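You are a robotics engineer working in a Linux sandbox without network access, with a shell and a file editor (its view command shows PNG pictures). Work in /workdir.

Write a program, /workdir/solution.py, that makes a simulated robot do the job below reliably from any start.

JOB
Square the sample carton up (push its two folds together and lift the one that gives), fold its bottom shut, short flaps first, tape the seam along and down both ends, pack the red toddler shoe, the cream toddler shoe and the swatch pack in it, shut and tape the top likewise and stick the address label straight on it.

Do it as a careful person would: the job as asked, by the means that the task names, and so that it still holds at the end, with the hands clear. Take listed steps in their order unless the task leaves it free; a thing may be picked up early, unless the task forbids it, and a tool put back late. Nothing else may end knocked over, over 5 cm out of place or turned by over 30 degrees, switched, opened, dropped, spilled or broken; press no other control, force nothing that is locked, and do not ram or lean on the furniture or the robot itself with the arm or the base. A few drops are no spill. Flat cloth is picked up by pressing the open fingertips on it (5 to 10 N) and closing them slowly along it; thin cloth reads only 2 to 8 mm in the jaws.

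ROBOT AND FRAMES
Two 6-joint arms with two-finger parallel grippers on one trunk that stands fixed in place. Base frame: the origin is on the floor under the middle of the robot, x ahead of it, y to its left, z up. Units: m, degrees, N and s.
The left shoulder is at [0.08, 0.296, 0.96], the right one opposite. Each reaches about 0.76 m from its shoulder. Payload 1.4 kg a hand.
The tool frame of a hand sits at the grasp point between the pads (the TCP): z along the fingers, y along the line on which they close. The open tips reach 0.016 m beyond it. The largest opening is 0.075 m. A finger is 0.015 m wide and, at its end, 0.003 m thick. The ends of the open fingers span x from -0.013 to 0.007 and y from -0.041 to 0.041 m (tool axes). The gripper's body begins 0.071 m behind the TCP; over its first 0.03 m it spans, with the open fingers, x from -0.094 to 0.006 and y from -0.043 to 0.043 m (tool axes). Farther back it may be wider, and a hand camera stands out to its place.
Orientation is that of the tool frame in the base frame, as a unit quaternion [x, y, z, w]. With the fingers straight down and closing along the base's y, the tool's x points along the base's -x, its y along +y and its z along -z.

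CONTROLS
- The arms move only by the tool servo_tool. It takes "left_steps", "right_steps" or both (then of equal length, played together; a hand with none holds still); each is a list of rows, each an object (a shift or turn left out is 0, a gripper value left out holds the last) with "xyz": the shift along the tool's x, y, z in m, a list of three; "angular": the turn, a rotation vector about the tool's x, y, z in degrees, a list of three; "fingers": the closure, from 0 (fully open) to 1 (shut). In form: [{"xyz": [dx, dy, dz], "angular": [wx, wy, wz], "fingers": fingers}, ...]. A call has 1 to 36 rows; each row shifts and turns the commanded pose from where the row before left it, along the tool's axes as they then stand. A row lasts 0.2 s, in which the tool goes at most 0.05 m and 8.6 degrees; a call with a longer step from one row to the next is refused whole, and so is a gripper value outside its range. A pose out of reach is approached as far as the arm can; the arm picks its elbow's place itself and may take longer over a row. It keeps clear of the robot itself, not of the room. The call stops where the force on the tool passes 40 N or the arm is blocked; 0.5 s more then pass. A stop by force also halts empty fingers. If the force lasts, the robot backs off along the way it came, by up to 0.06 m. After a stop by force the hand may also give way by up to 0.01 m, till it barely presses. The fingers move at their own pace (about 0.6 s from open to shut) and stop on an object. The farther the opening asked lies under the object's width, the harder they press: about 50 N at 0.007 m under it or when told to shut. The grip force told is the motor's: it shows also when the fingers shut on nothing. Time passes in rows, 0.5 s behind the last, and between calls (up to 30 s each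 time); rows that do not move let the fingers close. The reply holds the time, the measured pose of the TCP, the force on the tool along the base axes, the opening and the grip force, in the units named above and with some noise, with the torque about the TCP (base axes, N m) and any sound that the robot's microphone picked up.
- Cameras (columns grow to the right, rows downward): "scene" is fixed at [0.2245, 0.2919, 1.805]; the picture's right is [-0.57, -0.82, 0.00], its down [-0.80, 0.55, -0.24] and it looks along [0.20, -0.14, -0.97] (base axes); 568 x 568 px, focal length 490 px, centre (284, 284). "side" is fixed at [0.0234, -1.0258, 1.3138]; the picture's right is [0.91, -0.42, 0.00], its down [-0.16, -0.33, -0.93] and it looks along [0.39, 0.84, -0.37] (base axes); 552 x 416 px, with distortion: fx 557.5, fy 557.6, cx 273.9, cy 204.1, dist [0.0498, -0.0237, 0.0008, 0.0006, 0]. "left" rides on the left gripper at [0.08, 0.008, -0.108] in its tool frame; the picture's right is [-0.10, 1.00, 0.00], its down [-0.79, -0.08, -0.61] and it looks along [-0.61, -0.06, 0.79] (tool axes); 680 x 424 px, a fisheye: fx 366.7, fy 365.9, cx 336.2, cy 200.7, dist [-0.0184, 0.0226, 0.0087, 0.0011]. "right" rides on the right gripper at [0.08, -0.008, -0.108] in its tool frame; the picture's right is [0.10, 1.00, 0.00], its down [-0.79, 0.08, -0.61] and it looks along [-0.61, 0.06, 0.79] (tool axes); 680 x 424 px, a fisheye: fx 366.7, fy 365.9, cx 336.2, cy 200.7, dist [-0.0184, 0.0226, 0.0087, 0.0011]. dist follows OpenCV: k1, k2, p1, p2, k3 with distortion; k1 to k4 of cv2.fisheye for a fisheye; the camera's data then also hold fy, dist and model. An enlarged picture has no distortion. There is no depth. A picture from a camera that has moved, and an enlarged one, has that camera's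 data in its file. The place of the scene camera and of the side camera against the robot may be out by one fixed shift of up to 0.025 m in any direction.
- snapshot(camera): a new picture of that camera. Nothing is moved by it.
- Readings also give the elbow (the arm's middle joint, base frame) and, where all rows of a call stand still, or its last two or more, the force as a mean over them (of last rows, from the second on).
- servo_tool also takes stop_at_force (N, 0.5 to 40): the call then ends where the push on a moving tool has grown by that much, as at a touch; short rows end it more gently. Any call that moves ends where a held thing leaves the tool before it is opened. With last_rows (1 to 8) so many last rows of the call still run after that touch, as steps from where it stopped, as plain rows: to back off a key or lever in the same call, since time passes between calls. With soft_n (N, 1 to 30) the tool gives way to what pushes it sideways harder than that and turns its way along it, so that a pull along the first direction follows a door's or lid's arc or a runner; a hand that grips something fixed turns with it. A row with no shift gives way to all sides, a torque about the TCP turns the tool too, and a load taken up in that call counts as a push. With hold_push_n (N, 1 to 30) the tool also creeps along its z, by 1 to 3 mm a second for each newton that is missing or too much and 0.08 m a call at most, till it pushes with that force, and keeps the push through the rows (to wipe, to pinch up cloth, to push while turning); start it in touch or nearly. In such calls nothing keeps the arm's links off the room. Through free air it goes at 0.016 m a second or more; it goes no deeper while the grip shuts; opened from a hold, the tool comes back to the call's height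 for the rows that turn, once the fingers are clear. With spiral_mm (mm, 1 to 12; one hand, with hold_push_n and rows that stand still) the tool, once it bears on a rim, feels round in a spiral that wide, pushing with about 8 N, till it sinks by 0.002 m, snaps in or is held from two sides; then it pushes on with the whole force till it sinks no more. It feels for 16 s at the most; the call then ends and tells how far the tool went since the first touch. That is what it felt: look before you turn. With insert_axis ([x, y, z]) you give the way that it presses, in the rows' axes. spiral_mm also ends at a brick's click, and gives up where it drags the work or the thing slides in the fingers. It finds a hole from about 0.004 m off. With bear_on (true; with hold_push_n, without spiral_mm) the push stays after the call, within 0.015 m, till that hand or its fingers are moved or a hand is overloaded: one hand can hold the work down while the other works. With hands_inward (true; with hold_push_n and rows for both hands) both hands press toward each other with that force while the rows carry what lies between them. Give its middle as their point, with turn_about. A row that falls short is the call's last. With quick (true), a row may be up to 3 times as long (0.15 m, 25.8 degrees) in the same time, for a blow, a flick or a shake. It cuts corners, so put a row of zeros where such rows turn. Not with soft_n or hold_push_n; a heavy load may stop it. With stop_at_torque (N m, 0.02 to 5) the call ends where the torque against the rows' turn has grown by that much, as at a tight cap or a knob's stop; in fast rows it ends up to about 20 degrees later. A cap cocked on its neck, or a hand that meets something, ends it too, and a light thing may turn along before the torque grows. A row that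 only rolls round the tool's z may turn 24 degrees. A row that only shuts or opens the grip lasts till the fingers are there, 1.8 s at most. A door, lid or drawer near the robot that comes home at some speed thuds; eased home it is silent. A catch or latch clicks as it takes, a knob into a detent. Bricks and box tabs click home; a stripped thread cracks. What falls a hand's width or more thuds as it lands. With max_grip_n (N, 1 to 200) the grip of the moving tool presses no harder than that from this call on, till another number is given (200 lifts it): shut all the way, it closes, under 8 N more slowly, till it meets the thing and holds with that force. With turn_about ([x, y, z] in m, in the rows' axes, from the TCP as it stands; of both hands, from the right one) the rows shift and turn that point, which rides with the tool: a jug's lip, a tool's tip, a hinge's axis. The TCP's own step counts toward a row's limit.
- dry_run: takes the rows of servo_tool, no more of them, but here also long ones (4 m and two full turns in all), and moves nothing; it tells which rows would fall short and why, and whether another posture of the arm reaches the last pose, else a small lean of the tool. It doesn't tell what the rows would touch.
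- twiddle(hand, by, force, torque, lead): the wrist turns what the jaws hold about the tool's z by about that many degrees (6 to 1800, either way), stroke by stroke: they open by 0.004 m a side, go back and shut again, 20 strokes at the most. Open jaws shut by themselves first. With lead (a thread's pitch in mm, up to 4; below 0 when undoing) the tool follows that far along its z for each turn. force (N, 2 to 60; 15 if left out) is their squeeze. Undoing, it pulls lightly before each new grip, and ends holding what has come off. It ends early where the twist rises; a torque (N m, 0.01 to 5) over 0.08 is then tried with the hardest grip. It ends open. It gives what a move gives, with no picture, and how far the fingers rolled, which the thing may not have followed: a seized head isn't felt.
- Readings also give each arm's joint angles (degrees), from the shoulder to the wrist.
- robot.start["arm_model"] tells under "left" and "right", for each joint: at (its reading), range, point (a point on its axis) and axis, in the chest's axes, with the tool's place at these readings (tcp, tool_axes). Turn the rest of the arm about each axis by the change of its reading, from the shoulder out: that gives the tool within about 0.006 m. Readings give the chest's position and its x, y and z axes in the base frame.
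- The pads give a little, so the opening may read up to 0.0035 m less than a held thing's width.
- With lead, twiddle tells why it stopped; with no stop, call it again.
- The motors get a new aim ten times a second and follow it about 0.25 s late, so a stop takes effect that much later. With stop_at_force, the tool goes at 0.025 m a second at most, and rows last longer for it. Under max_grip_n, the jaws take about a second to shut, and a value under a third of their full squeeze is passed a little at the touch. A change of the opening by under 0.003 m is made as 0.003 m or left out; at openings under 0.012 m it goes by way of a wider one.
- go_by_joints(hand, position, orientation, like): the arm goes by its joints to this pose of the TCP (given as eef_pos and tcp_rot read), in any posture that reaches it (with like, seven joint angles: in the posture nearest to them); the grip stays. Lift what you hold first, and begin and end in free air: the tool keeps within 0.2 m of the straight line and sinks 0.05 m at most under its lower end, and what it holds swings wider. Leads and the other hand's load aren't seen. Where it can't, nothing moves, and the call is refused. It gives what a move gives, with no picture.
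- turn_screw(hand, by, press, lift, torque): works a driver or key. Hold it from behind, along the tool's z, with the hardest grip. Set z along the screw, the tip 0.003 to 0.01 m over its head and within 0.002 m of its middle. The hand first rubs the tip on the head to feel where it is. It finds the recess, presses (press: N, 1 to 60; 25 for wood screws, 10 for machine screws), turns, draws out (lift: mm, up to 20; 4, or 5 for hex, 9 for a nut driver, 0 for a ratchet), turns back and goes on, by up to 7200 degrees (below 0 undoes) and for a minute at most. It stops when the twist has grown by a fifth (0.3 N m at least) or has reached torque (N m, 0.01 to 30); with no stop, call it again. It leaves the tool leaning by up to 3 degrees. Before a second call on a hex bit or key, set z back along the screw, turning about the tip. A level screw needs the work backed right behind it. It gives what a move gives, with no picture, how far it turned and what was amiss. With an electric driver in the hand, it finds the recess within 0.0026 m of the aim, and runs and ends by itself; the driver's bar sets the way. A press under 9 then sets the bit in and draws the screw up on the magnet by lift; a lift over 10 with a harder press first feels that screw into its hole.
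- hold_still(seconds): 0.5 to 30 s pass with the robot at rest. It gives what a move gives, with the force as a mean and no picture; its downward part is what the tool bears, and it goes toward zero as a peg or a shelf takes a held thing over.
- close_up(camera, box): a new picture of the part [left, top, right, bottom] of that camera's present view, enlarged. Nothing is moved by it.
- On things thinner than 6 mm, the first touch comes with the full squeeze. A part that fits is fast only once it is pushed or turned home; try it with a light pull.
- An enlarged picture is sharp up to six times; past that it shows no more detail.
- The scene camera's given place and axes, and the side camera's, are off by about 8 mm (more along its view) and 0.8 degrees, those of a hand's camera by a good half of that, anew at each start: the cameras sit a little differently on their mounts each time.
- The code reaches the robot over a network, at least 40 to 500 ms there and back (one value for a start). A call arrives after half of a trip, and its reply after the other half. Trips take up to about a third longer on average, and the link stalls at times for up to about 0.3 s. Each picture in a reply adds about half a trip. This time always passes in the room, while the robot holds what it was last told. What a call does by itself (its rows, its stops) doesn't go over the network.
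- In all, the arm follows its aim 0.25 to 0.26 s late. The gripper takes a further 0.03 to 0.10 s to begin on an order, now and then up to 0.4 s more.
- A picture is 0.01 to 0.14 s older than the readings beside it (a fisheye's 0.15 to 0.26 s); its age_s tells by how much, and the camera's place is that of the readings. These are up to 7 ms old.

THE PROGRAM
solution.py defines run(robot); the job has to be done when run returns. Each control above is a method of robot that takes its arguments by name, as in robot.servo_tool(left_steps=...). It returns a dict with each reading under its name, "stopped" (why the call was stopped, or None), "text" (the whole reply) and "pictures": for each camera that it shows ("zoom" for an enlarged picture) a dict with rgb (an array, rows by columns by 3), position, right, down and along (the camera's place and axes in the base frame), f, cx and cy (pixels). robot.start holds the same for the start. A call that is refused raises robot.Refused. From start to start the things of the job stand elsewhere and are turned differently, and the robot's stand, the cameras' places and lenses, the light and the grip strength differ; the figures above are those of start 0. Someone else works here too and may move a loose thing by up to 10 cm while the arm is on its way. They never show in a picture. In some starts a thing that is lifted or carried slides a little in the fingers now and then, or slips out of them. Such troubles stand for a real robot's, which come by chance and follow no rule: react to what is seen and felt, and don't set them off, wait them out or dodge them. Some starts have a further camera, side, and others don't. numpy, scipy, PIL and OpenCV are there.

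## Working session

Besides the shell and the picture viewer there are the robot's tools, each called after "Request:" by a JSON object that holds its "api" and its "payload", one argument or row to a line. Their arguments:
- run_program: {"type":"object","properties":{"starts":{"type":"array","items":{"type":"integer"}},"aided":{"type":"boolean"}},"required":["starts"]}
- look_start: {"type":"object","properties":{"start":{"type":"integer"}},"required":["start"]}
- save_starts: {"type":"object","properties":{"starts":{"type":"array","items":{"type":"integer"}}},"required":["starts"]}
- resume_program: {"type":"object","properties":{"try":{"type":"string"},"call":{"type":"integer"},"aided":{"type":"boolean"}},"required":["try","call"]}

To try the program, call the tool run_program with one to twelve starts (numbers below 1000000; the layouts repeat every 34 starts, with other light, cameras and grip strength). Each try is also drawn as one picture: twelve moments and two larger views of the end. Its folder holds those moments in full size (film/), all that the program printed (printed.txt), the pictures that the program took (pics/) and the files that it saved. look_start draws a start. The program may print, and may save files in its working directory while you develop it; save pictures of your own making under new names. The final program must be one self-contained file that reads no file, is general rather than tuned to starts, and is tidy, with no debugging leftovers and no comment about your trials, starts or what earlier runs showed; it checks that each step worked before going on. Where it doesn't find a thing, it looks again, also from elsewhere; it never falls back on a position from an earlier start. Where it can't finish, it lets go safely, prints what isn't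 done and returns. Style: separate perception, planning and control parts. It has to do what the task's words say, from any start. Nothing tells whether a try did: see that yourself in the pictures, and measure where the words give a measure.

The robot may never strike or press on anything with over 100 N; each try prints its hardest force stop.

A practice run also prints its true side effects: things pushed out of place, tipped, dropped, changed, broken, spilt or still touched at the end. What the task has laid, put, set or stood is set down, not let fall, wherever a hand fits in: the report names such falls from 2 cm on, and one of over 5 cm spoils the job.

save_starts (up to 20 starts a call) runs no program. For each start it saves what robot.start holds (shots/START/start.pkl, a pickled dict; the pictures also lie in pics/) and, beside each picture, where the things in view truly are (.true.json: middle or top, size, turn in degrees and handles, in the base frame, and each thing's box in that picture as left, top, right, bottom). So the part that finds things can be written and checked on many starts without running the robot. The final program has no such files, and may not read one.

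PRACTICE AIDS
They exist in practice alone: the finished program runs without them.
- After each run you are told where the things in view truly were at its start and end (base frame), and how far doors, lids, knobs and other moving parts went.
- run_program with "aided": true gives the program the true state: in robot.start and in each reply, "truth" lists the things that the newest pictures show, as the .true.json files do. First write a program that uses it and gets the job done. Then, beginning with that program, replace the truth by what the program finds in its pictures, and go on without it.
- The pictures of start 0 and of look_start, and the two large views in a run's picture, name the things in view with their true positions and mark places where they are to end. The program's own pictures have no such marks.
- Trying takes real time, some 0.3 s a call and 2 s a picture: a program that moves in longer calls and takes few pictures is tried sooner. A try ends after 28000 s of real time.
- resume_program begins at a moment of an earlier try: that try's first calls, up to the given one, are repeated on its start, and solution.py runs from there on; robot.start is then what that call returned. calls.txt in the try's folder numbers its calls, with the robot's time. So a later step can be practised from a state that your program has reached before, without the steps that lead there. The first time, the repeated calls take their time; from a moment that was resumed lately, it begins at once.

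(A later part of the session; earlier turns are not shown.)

Request:
{"api": "run_program", "payload": {
  "starts": [97,98,99,100,101,102,103,88,89,78,85],
  "aided": true
}}

```text
start 97: the program ran to its end; ended at 1411 s after 533 calls; force stops 0; side effects: none; picture: runs/062_start97/film.png
truly, at the start (base frame, m): sample carton middle [0.423, -0.052, 0.742], turned -77.0 degrees; toddler shoe middle [0.294, 0.316, 0.762], turned 15.0 degrees; sample carton inside top [0.379, -0.062, 0.828], turned -77.0 degrees; toddler shoe middle [0.335, 0.434, 0.763], turned 160.0 degrees; swatch pack middle [0.483, 0.403, 0.752], turned -76.0 degrees; address label middle [0.475, -0.404, 0.815], turned -74.0 degrees; sample carton right bottom flap middle [0.38, -0.272, 0.745], turned to -0.0 degrees (shut 90.0, open 0.0); red tape gun middle [0.417, 0.173, 0.769], turned 12.0 degrees; label feeder middle [0.5, -0.397, 0.777], turned -74.0 degrees; sample carton back bottom flap middle [0.368, -0.238, 0.752], turned to 0.0 degrees (shut 90.0, open 0.0); sample carton back wall middle [0.46, -0.218, 0.752], turned to 178.0 degrees (shut 90.0, open 0.0); sample carton left wall middle [0.415, -0.018, 0.749], turned to 2.0 degrees (shut 90.0, open 0.0); sample carton left bottom flap middle [0.327, -0.037, 0.749], turned to 0.0 degrees (shut 90.0, open 0.0); sample carton left top flap middle [0.503, 0.002, 0.749], turned to 0.0 degrees (shut 90.0, open 0.0); sample carton back top flap middle [0.552, -0.197, 0.752], turned to 0.0 degrees (shut 90.0, open 0.0); sample carton front bottom flap middle [0.331, -0.073, 0.742], turned to 0.0 degrees (shut 90.0, open 0.0)
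truly, at the end (base frame, m): sample carton middle [0.341, -0.06, 0.792], turned 57.0 degrees; toddler shoe middle [0.407, -0.051, 0.768], turned 56.0 degrees; sample carton inside top [0.414, -0.107, 0.748], turned 57.0 degrees; toddler shoe middle [0.459, -0.089, 0.768], turned -129.0 degrees; swatch pack middle [0.374, -0.173, 0.76], turned 63.0 degrees; address label middle [0.381, -0.085, 0.845], turned -32.0 degrees; cream jar middle [0.33, -0.798, 0.763], turned -86.0 degrees; sample carton left wall middle [0.349, -0.207, 0.792], turned to 88.5 degrees (shut 90.0, open 0.0); label feeder middle [0.499, -0.397, 0.777], turned -73.0 degrees; sample carton left top flap middle [0.371, -0.17, 0.839], turned to 89.9 degrees (shut 90.0, open 0.0)
truly, parts that move: sample carton right bottom flap turns from 90 (shut) to 0 (open) degrees: -0 at the start, -0 to 158.2 on the way, 89.7 at the end; sample carton back bottom flap turns from 90 (shut) to 0 (open) degrees: 0 at the start, -5 to 90.5 on the way, 90 at the end; sample carton back wall turns from 90 (shut) to 0 (open) degrees: 178 at the start, 45 to 178 on the way, 91.5 at the end; sample carton left wall turns from 90 (shut) to 0 (open) degrees: 2 at the start, 2 to 135 on the way, 88.5 at the end; sample carton left bottom flap turns from 90 (shut) to 0 (open) degrees: 0 at the start, -0.1 to 151.1 on the way, 89.7 at the end; sample carton left top flap turns from 90 (shut) to 0 (open) degrees: 0 at the start, 0 to 115.6 on the way, 89.9 at the end; sample carton back top flap turns from 90 (shut) to 0 (open) degrees: 0 at the start, -1.5 to 90.3 on the way, 90.2 at the end; sample carton front bottom flap turns from 90 (shut) to 0 (open) degrees: 0 at the start, 0 to 90.5 on the way, 90 at the end
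done 1410.6

start 98: the program ran to its end; ended at 138 s after 75 calls; force stops 0; side effects: none; picture: runs/062_start98/film.png
truly, at the start (base frame, m): sample carton middle [0.451, -0.054, 0.742], turned -100.0 degrees; toddler shoe middle [0.351, 0.468, 0.762], turned 89.0 degrees; sample carton inside top [0.407, -0.047, 0.828], turned -100.0 degrees; toddler shoe middle [0.613, 0.461, 0.763], turned -174.0 degrees; swatch pack middle [0.645, 0.339, 0.752], turned 78.0 degrees; address label middle [0.349, -0.441, 0.815], turned -104.0 degrees; label feeder middle [0.374, -0.447, 0.777], turned -104.0 degrees; sample carton right bottom flap middle [0.326, -0.241, 0.745], turned to -0.0 degrees (shut 90.0, open 0.0); sample carton right wall middle [0.415, -0.256, 0.745], turned to 2.0 degrees (shut 90.0, open 0.0); sample carton back bottom flap middle [0.329, -0.205, 0.752], turned to 0.0 degrees (shut 90.0, open 0.0); sample carton back wall middle [0.421, -0.222, 0.752], turned to 178.0 degrees (shut 90.0, open 0.0); sample carton back top flap middle [0.514, -0.238, 0.752], turned to 0.0 degrees (shut 90.0, open 0.0); cream jar middle [0.342, -0.806, 0.763], turned -89.0 degrees; sample carton front bottom flap middle [0.358, -0.038, 0.742], turned to 0.0 degrees (shut 90.0, open 0.0)
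truly, at the end (base frame, m): sample carton middle [0.451, -0.054, 0.742], turned -100.0 degrees; toddler shoe middle [0.351, 0.468, 0.762], turned 89.0 degrees; sample carton inside top [0.407, -0.047, 0.828], turned -100.0 degrees; toddler shoe middle [0.613, 0.461, 0.763], turned -174.0 degrees; swatch pack middle [0.645, 0.339, 0.752], turned 78.0 degrees; address label middle [0.349, -0.441, 0.815], turned -104.0 degrees; red tape gun middle [0.485, 0.17, 0.769], turned 7.0 degrees; label feeder middle [0.374, -0.447, 0.777], turned -104.0 degrees; sample carton right top flap middle [0.504, -0.272, 0.745], turned to -0.0 degrees (shut 90.0, open 0.0); sample carton right wall middle [0.415, -0.256, 0.745], turned to 2.0 degrees (shut 90.0, open 0.0); sample carton back top flap middle [0.514, -0.238, 0.752], turned to 0.0 degrees (shut 90.0, open 0.0); sample carton back wall middle [0.421, -0.222, 0.752], turned to 178.0 degrees (shut 90.0, open 0.0); sample carton right bottom flap middle [0.326, -0.241, 0.745], turned to -0.0 degrees (shut 90.0, open 0.0); sample carton left wall middle [0.457, -0.02, 0.749], turned to 2.0 degrees (shut 90.0, open 0.0); sample carton left bottom flap middle [0.368, -0.004, 0.749], turned to 0.0 degrees (shut 90.0, open 0.0); sample carton back bottom flap middle [0.329, -0.205, 0.752], turned to 0.0 degrees (shut 90.0, open 0.0)
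truly, parts that move: sample carton right bottom flap turns from 90 (shut) to 0 (open) degrees: -0 at the start, -0 to -0 on the way, -0 at the end; sample carton right wall turns from 90 (shut) to 0 (open) degrees: 2 at the start, 2 to 2 on the way, 2 at the end; sample carton back bottom flap turns from 90 (shut) to 0 (open) degrees: 0 at the start, 0 to 0 on the way, 0 at the end; sample carton back wall turns from 90 (shut) to 0 (open) degrees: 178 at the start, 178 to 178 on the way, 178 at the end; sample carton back top flap turns from 90 (shut) to 0 (open) degrees: 0 at the start, 0 to 0 on the way, 0 at the end; sample carton front bottom flap turns from 90 (shut) to 0 (open) degrees: 0 at the start, 0 to 0 on the way, 0 at the end; sample carton left bottom flap turns from 90 (shut) to 0 (open) degrees: 0 at the start, 0 to 0 on the way, 0 at the end; sample carton left wall turns from 90 (shut) to 0 (open) degrees: 2 at the start, 2 to 2 on the way, 2 at the end
FAILED 0 find the things Trouble('the cream shoe is nowhere to be seen')

start 99: the program ran to its end; ended at 1339 s after 574 calls; force stops 0; side effects: none; picture: runs/062_start99/film.png
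truly, at the start (base frame, m): sample carton middle [0.456, -0.044, 0.742], turned -101.0 degrees; toddler shoe middle [0.406, 0.334, 0.762], turned -8.0 degrees; sample carton inside top [0.413, -0.036, 0.828], turned -101.0 degrees; toddler shoe middle [0.682, 0.405, 0.763], turned -156.0 degrees; swatch pack middle [0.449, 0.512, 0.752], turned 17.0 degrees; address label middle [0.491, -0.445, 0.815], turned -73.0 degrees; red tape gun middle [0.484, 0.177, 0.769], turned 10.0 degrees; sample carton right bottom flap middle [0.33, -0.229, 0.745], turned to -0.0 degrees (shut 90.0, open 0.0); label feeder middle [0.516, -0.438, 0.777], turned -73.0 degrees; sample carton right wall middle [0.419, -0.246, 0.745], turned to 2.0 degrees (shut 90.0, open 0.0); sample carton back bottom flap middle [0.333, -0.194, 0.752], turned to 0.0 degrees (shut 90.0, open 0.0); sample carton left bottom flap middle [0.374, 0.007, 0.749], turned to 0.0 degrees (shut 90.0, open 0.0); sample carton back wall middle [0.425, -0.211, 0.752], turned to 178.0 degrees (shut 90.0, open 0.0); sample carton front bottom flap middle [0.364, -0.027, 0.742], turned to 0.0 degrees (shut 90.0, open 0.0); sample carton left wall middle [0.463, -0.009, 0.749], turned to 2.0 degrees (shut 90.0, open 0.0); sample carton back top flap middle [0.517, -0.228, 0.752], turned to 0.0 degrees (shut 90.0, open 0.0)
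truly, at the end (base frame, m): sample carton middle [0.483, -0.008, 0.792], turned -67.0 degrees; toddler shoe middle [0.445, -0.067, 0.769], turned -73.0 degrees; sample carton inside top [0.403, -0.041, 0.748], turned -67.0 degrees; toddler shoe middle [0.682, 0.405, 0.763], turned -156.0 degrees; swatch pack middle [0.376, 0.027, 0.76], turned 114.0 degrees; address label middle [0.491, -0.445, 0.815], turned -73.0 degrees; sample carton left top flap middle [0.356, 0.07, 0.882], turned to 0.9 degrees (shut 90.0, open 0.0); sample carton front top flap middle [0.482, -0.008, 0.886], turned to 1.4 degrees (shut 90.0, open 0.0); label feeder middle [0.516, -0.438, 0.777], turned -73.0 degrees; red tape gun middle [0.484, 0.163, 0.769], turned 10.0 degrees; sample carton left wall middle [0.356, 0.071, 0.792], turned to 89.8 degrees (shut 90.0, open 0.0); sample carton right top flap middle [0.45, -0.154, 0.882], turned to -0.0 degrees (shut 90.0, open 0.0); sample carton left bottom flap middle [0.373, 0.031, 0.746], turned to 90.5 degrees (shut 90.0, open 0.0); sample carton back top flap middle [0.322, -0.076, 0.886], turned to -0.9 degrees (shut 90.0, open 0.0); sample carton right wall middle [0.45, -0.154, 0.792], turned to 89.8 degrees (shut 90.0, open 0.0); sample carton front bottom flap middle [0.443, -0.025, 0.742], turned to 90.3 degrees (shut 90.0, open 0.0)
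truly, parts that move: sample carton right bottom flap turns from 90 (shut) to 0 (open) degrees: -0 at the start, -0 to 158.1 on the way, 90.4 at the end; sample carton right wall turns from 90 (shut) to 0 (open) degrees: 2 at the start, 2 to 135 on the way, 89.8 at the end; sample carton back bottom flap turns from 90 (shut) to 0 (open) degrees: 0 at the start, -4.3 to 90.8 on the way, 90.3 at the end; sample carton left bottom flap turns from 90 (shut) to 0 (open) degrees: 0 at the start, 0 to 159.7 on the way, 90.5 at the end; sample carton back wall turns from 90 (shut) to 0 (open) degrees: 178 at the start, 45 to 178 on the way, 90.2 at the end; sample carton front bottom flap turns from 90 (shut) to 0 (open) degrees: 0 at the start, 0 to 90.7 on the way, 90.3 at the end; sample carton left wall turns from 90 (shut) to 0 (open) degrees: 2 at the start, 2 to 135 on the way, 89.8 at the end; sample carton back top flap turns from 90 (shut) to 0 (open) degrees: 0 at the start, -1.3 to 1.8 on the way, -0.9 at the end
Trying again: the cream shoe is nowhere to be seen.
Trying again: the cream shoe is nowhere to be seen.
Trying again: the cream shoe is nowhere to be seen.
Trying again: a hand does not get to its place.
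Trying again: the cream shoe is nowhere to be seen.
FAILED 11 pack the cream shoe GivenUp(Trouble('the cream shoe is nowhere to be seen'))

start 100: the program ran to its end; ended at 1581 s after 609 calls; force stops 0; side effects: none; picture: runs/062_start100/film.png
truly, at the start (base frame, m): sample carton middle [0.43, -0.009, 0.742], turned -66.0 degrees; toddler shoe middle [0.463, 0.355, 0.762], turned 17.0 degrees; sample carton inside top [0.389, -0.027, 0.828], turned -66.0 degrees; toddler shoe middle [0.309, 0.363, 0.763], turned -65.0 degrees; swatch pack middle [0.423, 0.454, 0.752], turned -6.0 degrees; address label middle [0.488, -0.436, 0.815], turned -47.0 degrees; red tape gun middle [0.455, 0.186, 0.769], turned 15.0 degrees; label feeder middle [0.507, -0.418, 0.777], turned -47.0 degrees; sample carton left wall middle [0.416, 0.023, 0.749], turned to 2.0 degrees (shut 90.0, open 0.0); sample carton right bottom flap middle [0.43, -0.233, 0.745], turned to -0.0 degrees (shut 90.0, open 0.0); sample carton left bottom flap middle [0.333, -0.013, 0.749], turned to 0.0 degrees (shut 90.0, open 0.0); sample carton left top flap middle [0.498, 0.059, 0.749], turned to 0.0 degrees (shut 90.0, open 0.0); sample carton back bottom flap middle [0.412, -0.202, 0.752], turned to 0.0 degrees (shut 90.0, open 0.0); sample carton front bottom flap middle [0.344, -0.047, 0.742], turned to 0.0 degrees (shut 90.0, open 0.0); sample carton front top flap middle [0.516, 0.029, 0.742], turned to 0.0 degrees (shut 90.0, open 0.0); sample carton right wall middle [0.512, -0.197, 0.745], turned to 2.0 degrees (shut 90.0, open 0.0)
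truly, at the end (base frame, m): sample carton middle [0.362, -0.067, 0.792], turned 58.0 degrees; toddler shoe middle [0.425, -0.059, 0.768], turned 56.0 degrees; sample carton inside top [0.435, -0.113, 0.748], turned 58.0 degrees; toddler shoe middle [0.483, -0.096, 0.768], turned -122.0 degrees; swatch pack middle [0.394, -0.183, 0.76], turned -118.0 degrees; address label middle [0.397, -0.093, 0.845], turned -32.0 degrees; sample carton left wall middle [0.37, -0.217, 0.792], turned to 90.3 degrees (shut 90.0, open 0.0); label feeder middle [0.507, -0.418, 0.777], turned -47.0 degrees; sample carton left top flap middle [0.393, -0.181, 0.839], turned to 89.9 degrees (shut 90.0, open 0.0); cream jar middle [0.394, -0.797, 0.763], turned -85.0 degrees
truly, parts that move: sample carton left wall turns from 90 (shut) to 0 (open) degrees: 2 at the start, 2 to 135 on the way, 90.3 at the end; sample carton right bottom flap turns from 90 (shut) to 0 (open) degrees: -0 at the start, -0 to 162.2 on the way, 89.7 at the end; sample carton left bottom flap turns from 90 (shut) to 0 (open) degrees: 0 at the start, -0.1 to 158.3 on the way, 89.7 at the end; sample carton left top flap turns from 90 (shut) to 0 (open) degrees: 0 at the start, -1.4 to 116 on the way, 89.9 at the end; sample carton back bottom flap turns from 90 (shut) to 0 (open) degrees: 0 at the start, -3.7 to 90.6 on the way, 90 at the end; sample carton front bottom flap turns from 90 (shut) to 0 (open) degrees: 0 at the start, 0 to 90.8 on the way, 90 at the end; sample carton front top flap turns from 90 (shut) to 0 (open) degrees: 0 at the start, -0.4 to 90.3 on the way, 89.6 at the end; sample carton right wall turns from 90 (shut) to 0 (open) degrees: 2 at the start, 2 to 135 on the way, 90.3 at the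 end
Trying again: the tape does not cover the seam.
Trying again: the tape does not cover the seam.
done 1580.4

start 101: the program ran to its end; ended at 1517 s after 552 calls; force stops 0; side effects: none; picture: runs/062_start101/film.png
truly, at the start (base frame, m): toddler shoe middle [0.411, 0.279, 0.762], turned -3.0 degrees; sample carton inside top [0.409, -0.027, 0.828], turned -95.0 degrees; toddler shoe middle [0.394, 0.431, 0.763], turned 3.0 degrees; swatch pack middle [0.647, 0.357, 0.752], turned 126.0 degrees; address label middle [0.384, -0.416, 0.815], turned -95.0 degrees; label feeder middle [0.41, -0.418, 0.777], turned -95.0 degrees; sample carton right bottom flap middle [0.345, -0.227, 0.745], turned to -0.0 degrees (shut 90.0, open 0.0); sample carton back bottom flap middle [0.345, -0.192, 0.752], turned to 0.0 degrees (shut 90.0, open 0.0); sample carton right wall middle [0.435, -0.235, 0.745], turned to 2.0 degrees (shut 90.0, open 0.0); sample carton back wall middle [0.438, -0.2, 0.752], turned to 178.0 degrees (shut 90.0, open 0.0); sample carton back top flap middle [0.532, -0.208, 0.752], turned to 0.0 degrees (shut 90.0, open 0.0); cream jar middle [0.252, -0.801, 0.763], turned -95.0 degrees
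truly, at the end (base frame, m): sample carton middle [0.336, -0.11, 0.792], turned 55.0 degrees; toddler shoe middle [0.396, -0.104, 0.768], turned 53.0 degrees; sample carton inside top [0.407, -0.16, 0.748], turned 55.0 degrees; toddler shoe middle [0.449, -0.141, 0.769], turned 56.0 degrees; swatch pack middle [0.365, -0.219, 0.76], turned 61.0 degrees; address label middle [0.376, -0.136, 0.845], turned -32.0 degrees; label feeder middle [0.41, -0.419, 0.777], turned -95.0 degrees; sample carton left wall middle [0.338, -0.259, 0.792], turned to 89.5 degrees (shut 90.0, open 0.0); sample carton left top flap middle [0.362, -0.224, 0.839], turned to 89.9 degrees (shut 90.0, open 0.0); cream jar middle [0.252, -0.801, 0.763], turned -95.0 degrees; sample carton left bottom flap middle [0.362, -0.224, 0.745], turned to 89.7 degrees (shut 90.0, open 0.0); buffing brush middle [0.325, -0.843, 0.761], turned -91.0 degrees
truly, parts that move: sample carton right bottom flap turns from 90 (shut) to 0 (open) degrees: -0 at the start, -0 to 164.2 on the way, 89.7 at the end; sample carton back bottom flap turns from 90 (shut) to 0 (open) degrees: 0 at the start, -5.6 to 90.8 on the way, 90 at the end; sample carton right wall turns from 90 (shut) to 0 (open) degrees: 2 at the start, 2 to 135 on the way, 89.5 at the end; sample carton back wall turns from 90 (shut) to 0 (open) degrees: 178 at the start, 45 to 178 on the way, 90.5 at the end; sample carton back top flap turns from 90 (shut) to 0 (open) degrees: 0 at the start, -1.9 to 90.3 on the way, 90.2 at the end; sample carton left bottom flap turns from 90 (shut) to 0 (open) degrees: 0 at the start, 0 to 155 on the way, 89.7 at the end; sample carton front bottom flap turns from 90 (shut) to 0 (open) degrees: 0 at the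 start, 0 to 90.9 on the way, 90 at the end; sample carton left wall turns from 90 (shut) to 0 (open) degrees: 2 at the start, 2 to 135 on the way, 89.5 at the end
Trying again: a flap does not go down.
done 1516.3

start 102: the program ran to its end; ended at 1542 s after 582 calls; force stops 0; side effects: none; picture: runs/062_start102/film.png
truly, at the start (base frame, m): sample carton middle [0.499, 0.073, 0.742], turned -84.0 degrees; toddler shoe middle [0.398, 0.37, 0.762], turned 8.0 degrees; sample carton inside top [0.455, 0.069, 0.828], turned -84.0 degrees; toddler shoe middle [0.404, 0.509, 0.763], turned 98.0 degrees; swatch pack middle [0.49, 0.474, 0.752], turned -108.0 degrees; address label middle [0.504, -0.318, 0.815], turned -84.0 degrees; sample carton front bottom flap middle [0.406, 0.064, 0.742], turned to 0.0 degrees (shut 90.0, open 0.0); sample carton back bottom flap middle [0.423, -0.105, 0.752], turned to 0.0 degrees (shut 90.0, open 0.0); sample carton left bottom flap middle [0.406, 0.099, 0.749], turned to 0.0 degrees (shut 90.0, open 0.0); sample carton right bottom flap middle [0.43, -0.14, 0.745], turned to -0.0 degrees (shut 90.0, open 0.0); red tape gun middle [0.494, 0.263, 0.769], turned 16.0 degrees; sample carton back wall middle [0.516, -0.096, 0.752], turned to 178.0 degrees (shut 90.0, open 0.0); sample carton left wall middle [0.495, 0.108, 0.749], turned to 2.0 degrees (shut 90.0, open 0.0); sample carton front top flap middle [0.592, 0.083, 0.742], turned to 0.0 degrees (shut 90.0, open 0.0); sample carton back top flap middle [0.61, -0.086, 0.752], turned to 0.0 degrees (shut 90.0, open 0.0); sample carton left top flap middle [0.585, 0.117, 0.749], turned to 0.0 degrees (shut 90.0, open 0.0)
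truly, at the end (base frame, m): sample carton middle [0.394, -0.005, 0.792], turned 73.0 degrees; toddler shoe middle [0.454, 0.02, 0.768], turned 72.0 degrees; sample carton inside top [0.477, -0.031, 0.748], turned 73.0 degrees; toddler shoe middle [0.517, 0.001, 0.768], turned -113.0 degrees; swatch pack middle [0.456, -0.109, 0.76], turned 72.0 degrees; address label middle [0.438, -0.026, 0.845], turned -16.0 degrees; cream jar middle [0.448, -0.721, 0.763], turned -84.0 degrees
truly, parts that move: sample carton front bottom flap turns from 90 (shut) to 0 (open) degrees: 0 at the start, 0 to 90.7 on the way, 90 at the end; sample carton back bottom flap turns from 90 (shut) to 0 (open) degrees: 0 at the start, -4.2 to 90.6 on the way, 90 at the end; sample carton left bottom flap turns from 90 (shut) to 0 (open) degrees: 0 at the start, 0 to 157.6 on the way, 89.7 at the end; sample carton right bottom flap turns from 90 (shut) to 0 (open) degrees: -0 at the start, -0 to 162.3 on the way, 89.7 at the end; sample carton back wall turns from 90 (shut) to 0 (open) degrees: 178 at the start, 45 to 178 on the way, 89.8 at the end; sample carton left wall turns from 90 (shut) to 0 (open) degrees: 2 at the start, 2 to 135 on the way, 90.2 at the end; sample carton front top flap turns from 90 (shut) to 0 (open) degrees: 0 at the start, 0 to 90.3 on the way, 89.7 at the end; sample carton back top flap turns from 90 (shut) to 0 (open) degrees: 0 at the start, -2.7 to 90.3 on the way, 90.2 at the end
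Trying again: the tape does not cover the seam.
Trying again: the fingers missed the red shoe.
done 1541.7

start 103: the program ran to its end; ended at 1400 s after 506 calls; force stops 0; side effects: none; picture: runs/062_start103/film.png
truly, at the start (base frame, m): toddler shoe middle [0.366, 0.262, 0.762], turned -2.0 degrees; sample carton inside top [0.425, -0.1, 0.828], turned -112.0 degrees; toddler shoe middle [0.345, 0.365, 0.763], turned 159.0 degrees; swatch pack middle [0.547, 0.306, 0.752], turned -155.0 degrees; address label middle [0.267, -0.503, 0.815], turned -83.0 degrees; label feeder middle [0.293, -0.5, 0.777], turned -83.0 degrees; red tape gun middle [0.432, 0.109, 0.769], turned 4.0 degrees; sample carton left bottom flap middle [0.396, -0.051, 0.749], turned to 0.0 degrees (shut 90.0, open 0.0); sample carton right bottom flap middle [0.306, -0.273, 0.745], turned to -0.0 degrees (shut 90.0, open 0.0); sample carton right wall middle [0.39, -0.307, 0.745], turned to 2.0 degrees (shut 90.0, open 0.0); sample carton front bottom flap middle [0.379, -0.082, 0.742], turned to 0.0 degrees (shut 90.0, open 0.0); sample carton back bottom flap middle [0.316, -0.239, 0.752], turned to 0.0 degrees (shut 90.0, open 0.0); sample carton back wall middle [0.403, -0.274, 0.752], turned to 178.0 degrees (shut 90.0, open 0.0); sample carton left wall middle [0.479, -0.084, 0.749], turned to 2.0 degrees (shut 90.0, open 0.0); sample carton back top flap middle [0.49, -0.309, 0.752], turned to 0.0 degrees (shut 90.0, open 0.0); sample carton left top flap middle [0.563, -0.118, 0.749], turned to 0.0 degrees (shut 90.0, open 0.0)
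truly, at the end (base frame, m): sample carton middle [0.309, -0.109, 0.792], turned 55.0 degrees; toddler shoe middle [0.369, -0.113, 0.769], turned 53.0 degrees; sample carton inside top [0.38, -0.159, 0.748], turned 55.0 degrees; toddler shoe middle [0.421, -0.148, 0.768], turned -137.0 degrees; swatch pack middle [0.334, -0.223, 0.76], turned 57.0 degrees; address label middle [0.355, -0.133, 0.845], turned -30.0 degrees; label feeder middle [0.293, -0.5, 0.777], turned -83.0 degrees; sample carton left wall middle [0.31, -0.259, 0.792], turned to 90.3 degrees (shut 90.0, open 0.0); sample carton left top flap middle [0.335, -0.224, 0.839], turned to 89.9 degrees (shut 90.0, open 0.0); cream jar middle [0.191, -0.845, 0.763], turned -96.0 degrees; sample carton left bottom flap middle [0.335, -0.224, 0.745], turned to 89.7 degrees (shut 90.0, open 0.0); sample carton back top flap middle [0.415, -0.185, 0.843], turned to 90.2 degrees (shut 90.0, open 0.0)
truly, parts that move: sample carton left bottom flap turns from 90 (shut) to 0 (open) degrees: 0 at the start, 0 to 161.9 on the way, 89.7 at the end; sample carton right bottom flap turns from 90 (shut) to 0 (open) degrees: -0 at the start, -0 to 160.8 on the way, 89.7 at the end; sample carton right wall turns from 90 (shut) to 0 (open) degrees: 2 at the start, 2 to 135 on the way, 90.3 at the end; sample carton front bottom flap turns from 90 (shut) to 0 (open) degrees: 0 at the start, 0 to 90.9 on the way, 90 at the end; sample carton back bottom flap turns from 90 (shut) to 0 (open) degrees: 0 at the start, -6.5 to 90.7 on the way, 90 at the end; sample carton back wall turns from 90 (shut) to 0 (open) degrees: 178 at the start, 45 to 178 on the way, 89.7 at the end; sample carton left wall turns from 90 (shut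) to 0 (open) degrees: 2 at the start, 2 to 135 on the way, 90.3 at the end; sample carton back top flap turns from 90 (shut) to 0 (open) degrees: 0 at the start, -1.4 to 90.3 on the way, 90.2 at the end
done 1398.6

start 88: the program ran to its end; ended at 1415 s after 504 calls; force stops 0; side effects: none; picture: runs/062_start88/film.png
truly, at the start (base frame, m): toddler shoe middle [0.519, 0.391, 0.762], turned 7.0 degrees; sample carton inside top [0.47, -0.066, 0.828], turned -85.0 degrees; toddler shoe middle [0.484, 0.291, 0.763], turned -10.0 degrees; swatch pack middle [0.63, 0.283, 0.752], turned -14.0 degrees; address label middle [0.343, -0.423, 0.815], turned -115.0 degrees; sample carton front bottom flap middle [0.421, -0.07, 0.742], turned to 0.0 degrees (shut 90.0, open 0.0); sample carton left bottom flap middle [0.422, -0.035, 0.749], turned to 0.0 degrees (shut 90.0, open 0.0); sample carton back bottom flap middle [0.437, -0.239, 0.752], turned to 0.0 degrees (shut 90.0, open 0.0); sample carton right bottom flap middle [0.444, -0.274, 0.745], turned to -0.0 degrees (shut 90.0, open 0.0); sample carton left wall middle [0.511, -0.026, 0.749], turned to 2.0 degrees (shut 90.0, open 0.0); sample carton back wall middle [0.53, -0.231, 0.752], turned to 178.0 degrees (shut 90.0, open 0.0); label feeder middle [0.366, -0.434, 0.777], turned -115.0 degrees; sample carton left top flap middle [0.601, -0.018, 0.749], turned to 0.0 degrees (shut 90.0, open 0.0); sample carton front top flap middle [0.608, -0.053, 0.742], turned to 0.0 degrees (shut 90.0, open 0.0); sample carton back top flap middle [0.623, -0.222, 0.752], turned to -0.0 degrees (shut 90.0, open 0.0); sample carton right top flap middle [0.623, -0.257, 0.745], turned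 to -0.0 degrees (shut 90.0, open 0.0)
truly, at the end (base frame, m): sample carton middle [0.388, -0.129, 0.792], turned 114.0 degrees; toddler shoe middle [0.426, -0.078, 0.768], turned 110.0 degrees; sample carton inside top [0.468, -0.095, 0.748], turned 114.0 degrees; toddler shoe middle [0.48, -0.049, 0.779], turned 113.0 degrees; swatch pack middle [0.496, -0.157, 0.76], turned -67.0 degrees; address label middle [0.43, -0.118, 0.845], turned 27.0 degrees; label feeder middle [0.366, -0.434, 0.777], turned -115.0 degrees; cream jar middle [0.282, -0.847, 0.763], turned -96.0 degrees
truly, parts that move: sample carton front bottom flap turns from 90 (shut) to 0 (open) degrees: 0 at the start, 0 to 90.5 on the way, 90 at the end; sample carton left bottom flap turns from 90 (shut) to 0 (open) degrees: 0 at the start, 0 to 166.1 on the way, 89.7 at the end; sample carton back bottom flap turns from 90 (shut) to 0 (open) degrees: 0 at the start, -8.9 to 90.7 on the way, 90 at the end; sample carton right bottom flap turns from 90 (shut) to 0 (open) degrees: -0 at the start, -0 to 153.6 on the way, 89.7 at the end; sample carton left wall turns from 90 (shut) to 0 (open) degrees: 2 at the start, 2 to 135 on the way, 91.1 at the end; sample carton back wall turns from 90 (shut) to 0 (open) degrees: 178 at the start, 45 to 178 on the way, 88.9 at the end; sample carton left top flap turns from 90 (shut) to 0 (open) degrees: 0 at the start, -1 to 115.5 on the way, 89.9 at the end; sample carton front top flap turns from 90 (shut) to 0 (open) degrees: 0 at the start, 0 to 90.3 on the way, 90.1 at the end
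done 1414.2

start 89: the program ran to its end; ended at 2664 s after 1012 calls; force stops 0; side effects: none; picture: runs/062_start89/film.png
truly, at the start (base frame, m): toddler shoe middle [0.367, 0.402, 0.762], turned 19.0 degrees; sample carton inside top [0.397, 0.058, 0.828], turned -103.0 degrees; toddler shoe middle [0.38, 0.571, 0.763], turned -112.0 degrees; swatch pack middle [0.517, 0.483, 0.752], turned 26.0 degrees; address label middle [0.536, -0.287, 0.815], turned -110.0 degrees; sample carton back bottom flap middle [0.311, -0.097, 0.752], turned to 0.0 degrees (shut 90.0, open 0.0); sample carton front bottom flap middle [0.349, 0.068, 0.742], turned to 0.0 degrees (shut 90.0, open 0.0); sample carton left bottom flap middle [0.36, 0.102, 0.749], turned to 0.0 degrees (shut 90.0, open 0.0); sample carton right bottom flap middle [0.307, -0.132, 0.745], turned to -0.0 degrees (shut 90.0, open 0.0); sample carton back wall middle [0.403, -0.118, 0.752], turned to 178.0 degrees (shut 90.0, open 0.0); sample carton left wall middle [0.448, 0.082, 0.749], turned to 2.0 degrees (shut 90.0, open 0.0); sample carton right wall middle [0.395, -0.152, 0.745], turned to 2.0 degrees (shut 90.0, open 0.0); red tape gun middle [0.44, 0.264, 0.769], turned 19.0 degrees; sample carton back top flap middle [0.494, -0.139, 0.752], turned to 0.0 degrees (shut 90.0, open 0.0); sample carton front top flap middle [0.532, 0.027, 0.742], turned to 0.0 degrees (shut 90.0, open 0.0); sample carton left top flap middle [0.536, 0.062, 0.749], turned to 0.0 degrees (shut 90.0, open 0.0)
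truly, at the end (base frame, m): sample carton middle [0.576, -0.102, 0.876], turned 72.0 degrees; toddler shoe middle [0.367, 0.402, 0.762], turned 19.0 degrees; sample carton inside top [0.493, -0.075, 0.921], turned 72.0 degrees; toddler shoe middle [0.38, 0.571, 0.763], turned -112.0 degrees; swatch pack middle [0.517, 0.483, 0.752], turned 26.0 degrees; address label middle [0.536, -0.287, 0.815], turned -110.0 degrees; sample carton left bottom flap middle [0.468, -0.15, 0.914], turned to 101.6 degrees (shut 90.0, open 0.0); sample carton left wall middle [0.455, -0.19, 0.876], turned to 89.9 degrees (shut 90.0, open 0.0); red tape gun middle [0.508, 0.172, 0.769], turned 22.0 degrees; sample carton back bottom flap middle [0.452, -0.061, 0.926], turned to 90.9 degrees (shut 90.0, open 0.0); sample carton front bottom flap middle [0.534, -0.089, 0.926], turned to 90.9 degrees (shut 90.0, open 0.0); sample carton right wall middle [0.532, 0.041, 0.876], turned to 89.9 degrees (shut 90.0, open 0.0); sample carton right top flap middle [0.532, 0.04, 0.786], turned to 1.6 degrees (shut 90.0, open 0.0); sample carton right bottom flap middle [0.518, 0.001, 0.914], turned to 101.5 degrees (shut 90.0, open 0.0); sample carton back wall middle [0.411, -0.047, 0.876], turned to 90.1 degrees (shut 90.0, open 0.0); sample carton left top flap middle [0.455, -0.191, 0.786], turned to -0.4 degrees (shut 90.0, open 0.0)
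truly, parts that move: sample carton back bottom flap turns from 90 (shut) to 0 (open) degrees: 0 at the start, -3.8 to 90.9 on the way, 90.9 at the end; sample carton front bottom flap turns from 90 (shut) to 0 (open) degrees: 0 at the start, 0 to 90.9 on the way, 90.9 at the end; sample carton left bottom flap turns from 90 (shut) to 0 (open) degrees: 0 at the start, -2.3 to 165.7 on the way, 101.6 at the end; sample carton right bottom flap turns from 90 (shut) to 0 (open) degrees: -0 at the start, -0 to 157.9 on the way, 101.5 at the end; sample carton back wall turns from 90 (shut) to 0 (open) degrees: 178 at the start, 45 to 178 on the way, 90.1 at the end; sample carton left wall turns from 90 (shut) to 0 (open) degrees: 2 at the start, 2 to 135 on the way, 89.9 at the end; sample carton right wall turns from 90 (shut) to 0 (open) degrees: 2 at the start, 2 to 135 on the way, 89.9 at the end; sample carton back top flap turns from 90 (shut) to 0 (open) degrees: 0 at the start, -12.8 to 0.9 on the way, -12.2 at the end
Trying again: the fold did not give.
Trying again: the fold did not give.
Trying again: the fold did not give.
Trying again: a long flap stands up again.
Trying again: the tape does not cover the seam.
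Trying again: the tape does not cover the seam.
Trying again: the tape does not cover the seam.
Trying again: the tape does not cover the seam.
Trying again: the tape does not cover the seam.
Trying again: the tape does not cover the seam.
Trying again: the tape does not cover the seam.
Trying again: the tape does not cover the seam.
Trying again: the tape does not cover the seam.
Trying again: the tape does not cover the seam.
FAILED 5 tape the bottom GivenUp(Trouble('the tape does not cover the seam'))

start 78: the program ran to its end; ended at 1414 s after 515 calls; force stops 0; side effects: none; picture: runs/062_start78/film.png
truly, at the start (base frame, m): toddler shoe middle [0.318, 0.299, 0.762], turned 175.0 degrees; sample carton inside top [0.302, -0.075, 0.828], turned -97.0 degrees; toddler shoe middle [0.48, 0.311, 0.763], turned 55.0 degrees; swatch pack middle [0.625, 0.227, 0.752], turned 16.0 degrees; address label middle [0.284, -0.442, 0.815], turned -93.0 degrees; sample carton left wall middle [0.35, -0.045, 0.749], turned to 2.0 degrees (shut 90.0, open 0.0); sample carton left bottom flap middle [0.261, -0.035, 0.749], turned to 0.0 degrees (shut 90.0, open 0.0); sample carton front bottom flap middle [0.253, -0.07, 0.742], turned to 0.0 degrees (shut 90.0, open 0.0); sample carton back wall middle [0.327, -0.249, 0.752], turned to 178.0 degrees (shut 90.0, open 0.0); sample carton left top flap middle [0.439, -0.056, 0.749], turned to 0.0 degrees (shut 90.0, open 0.0); sample carton back bottom flap middle [0.234, -0.238, 0.752], turned to 0.0 degrees (shut 90.0, open 0.0); sample carton front top flap middle [0.439, -0.091, 0.742], turned to 0.0 degrees (shut 90.0, open 0.0); sample carton right wall middle [0.323, -0.284, 0.745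], turned to 2.0 degrees (shut 90.0, open 0.0); sample carton back top flap middle [0.42, -0.26, 0.752], turned to 0.0 degrees (shut 90.0, open 0.0); sample carton right bottom flap middle [0.233, -0.274, 0.745], turned to -0.0 degrees (shut 90.0, open 0.0); red tape gun middle [0.408, 0.106, 0.769], turned 4.0 degrees
truly, at the end (base frame, m): sample carton middle [0.305, -0.152, 0.792], turned 61.0 degrees; toddler shoe middle [0.37, -0.14, 0.768], turned -123.0 degrees; sample carton inside top [0.381, -0.194, 0.748], turned 61.0 degrees; toddler shoe middle [0.424, -0.166, 0.768], turned -122.0 degrees; swatch pack middle [0.346, -0.268, 0.76], turned -120.0 degrees; address label middle [0.346, -0.167, 0.846], turned -28.0 degrees; label feeder middle [0.31, -0.443, 0.777], turned -93.0 degrees; sample carton left wall middle [0.321, -0.303, 0.792], turned to 91.5 degrees (shut 90.0, open 0.0); sample carton left top flap middle [0.343, -0.265, 0.839], turned to 89.9 degrees (shut 90.0, open 0.0); sample carton left bottom flap middle [0.343, -0.265, 0.745], turned to 89.7 degrees (shut 90.0, open 0.0); sample carton front top flap middle [0.342, -0.173, 0.843], turned to 90.1 degrees (shut 90.0, open 0.0); sample carton back top flap middle [0.417, -0.219, 0.843], turned to 90.2 degrees (shut 90.0, open 0.0); cream jar middle [0.154, -0.846, 0.763], turned -96.0 degrees
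truly, parts that move: sample carton left wall turns from 90 (shut) to 0 (open) degrees: 2 at the start, 2 to 135 on the way, 91.5 at the end; sample carton left bottom flap turns from 90 (shut) to 0 (open) degrees: 0 at the start, 0 to 160 on the way, 89.7 at the end; sample carton front bottom flap turns from 90 (shut) to 0 (open) degrees: 0 at the start, 0 to 90.5 on the way, 90 at the end; sample carton back wall turns from 90 (shut) to 0 (open) degrees: 178 at the start, 45 to 178 on the way, 88.5 at the end; sample carton left top flap turns from 90 (shut) to 0 (open) degrees: 0 at the start, -1.3 to 114.8 on the way, 89.9 at the end; sample carton back bottom flap turns from 90 (shut) to 0 (open) degrees: 0 at the start, -7.5 to 90.5 on the way, 90 at the end; sample carton front top flap turns from 90 (shut) to 0 (open) degrees: 0 at the start, -1.4 to 90.3 on the way, 90.1 at the end; sample carton right wall turns from 90 (shut) to 0 (open) degrees: 2 at the start, 2 to 135 on the way, 91.5 at the end
done 1413.3

start 85: the program ran to its end; ended at 1363 s after 520 calls; force stops 0; side effects: none; picture: runs/062_start85/film.png
truly, at the start (base frame, m): sample carton middle [0.408, -0.026, 0.742], turned -86.0 degrees; toddler shoe middle [0.495, 0.313, 0.762], turned -1.0 degrees; sample carton inside top [0.363, -0.029, 0.828], turned -86.0 degrees; toddler shoe middle [0.446, 0.435, 0.763], turned 82.0 degrees; swatch pack middle [0.62, 0.401, 0.752], turned 119.0 degrees; address label middle [0.393, -0.402, 0.815], turned -88.0 degrees; label feeder middle [0.419, -0.401, 0.777], turned -88.0 degrees; sample carton right bottom flap middle [0.334, -0.237, 0.745], turned to -0.0 degrees (shut 90.0, open 0.0); sample carton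 back bottom flap middle [0.327, -0.203, 0.752], turned to 0.0 degrees (shut 90.0, open 0.0); sample carton back wall middle [0.421, -0.195, 0.752], turned to 178.0 degrees (shut 90.0, open 0.0); sample carton back top flap middle [0.514, -0.188, 0.752], turned to 0.0 degrees (shut 90.0, open 0.0); cream jar middle [0.338, -0.776, 0.763], turned -92.0 degrees; sample carton front bottom flap middle [0.314, -0.033, 0.742], turned to 0.0 degrees (shut 90.0, open 0.0)
truly, at the end (base frame, m): sample carton middle [0.375, -0.044, 0.792], turned 65.0 degrees; toddler shoe middle [0.441, -0.026, 0.768], turned 66.0 degrees; sample carton inside top [0.453, -0.08, 0.748], turned 65.0 degrees; toddler shoe middle [0.502, -0.055, 0.768], turned -118.0 degrees; swatch pack middle [0.416, -0.149, 0.76], turned 71.0 degrees; address label middle [0.406, -0.067, 0.845], turned -24.0 degrees; label feeder middle [0.419, -0.401, 0.777], turned -88.0 degrees; cream jar middle [0.338, -0.776, 0.763], turned -92.0 degrees
truly, parts that move: sample carton right bottom flap turns from 90 (shut) to 0 (open) degrees: -0 at the start, -0 to 161.9 on the way, 89.7 at the end; sample carton back bottom flap turns from 90 (shut) to 0 (open) degrees: 0 at the start, -4.1 to 90.6 on the way, 90 at the end; sample carton back wall turns from 90 (shut) to 0 (open) degrees: 178 at the start, 45 to 178 on the way, 91.8 at the end; sample carton back top flap turns from 90 (shut) to 0 (open) degrees: 0 at the start, -1.5 to 90.3 on the way, 90.2 at the end; sample carton front bottom flap turns from 90 (shut) to 0 (open) degrees: 0 at the start, -1 to 90.7 on the way, 90 at the end; sample carton left bottom flap turns from 90 (shut) to 0 (open) degrees: 0 at the start, 0 to 157.4 on the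 way, 89.7 at the end; sample carton left wall turns from 90 (shut) to 0 (open) degrees: 2 at the start, 2 to 135 on the way, 88.2 at the end; sample carton left top flap turns from 90 (shut) to 0 (open) degrees: 0 at the start, -3.2 to 115 on the way, 89.9 at the end
done 1362.9
```

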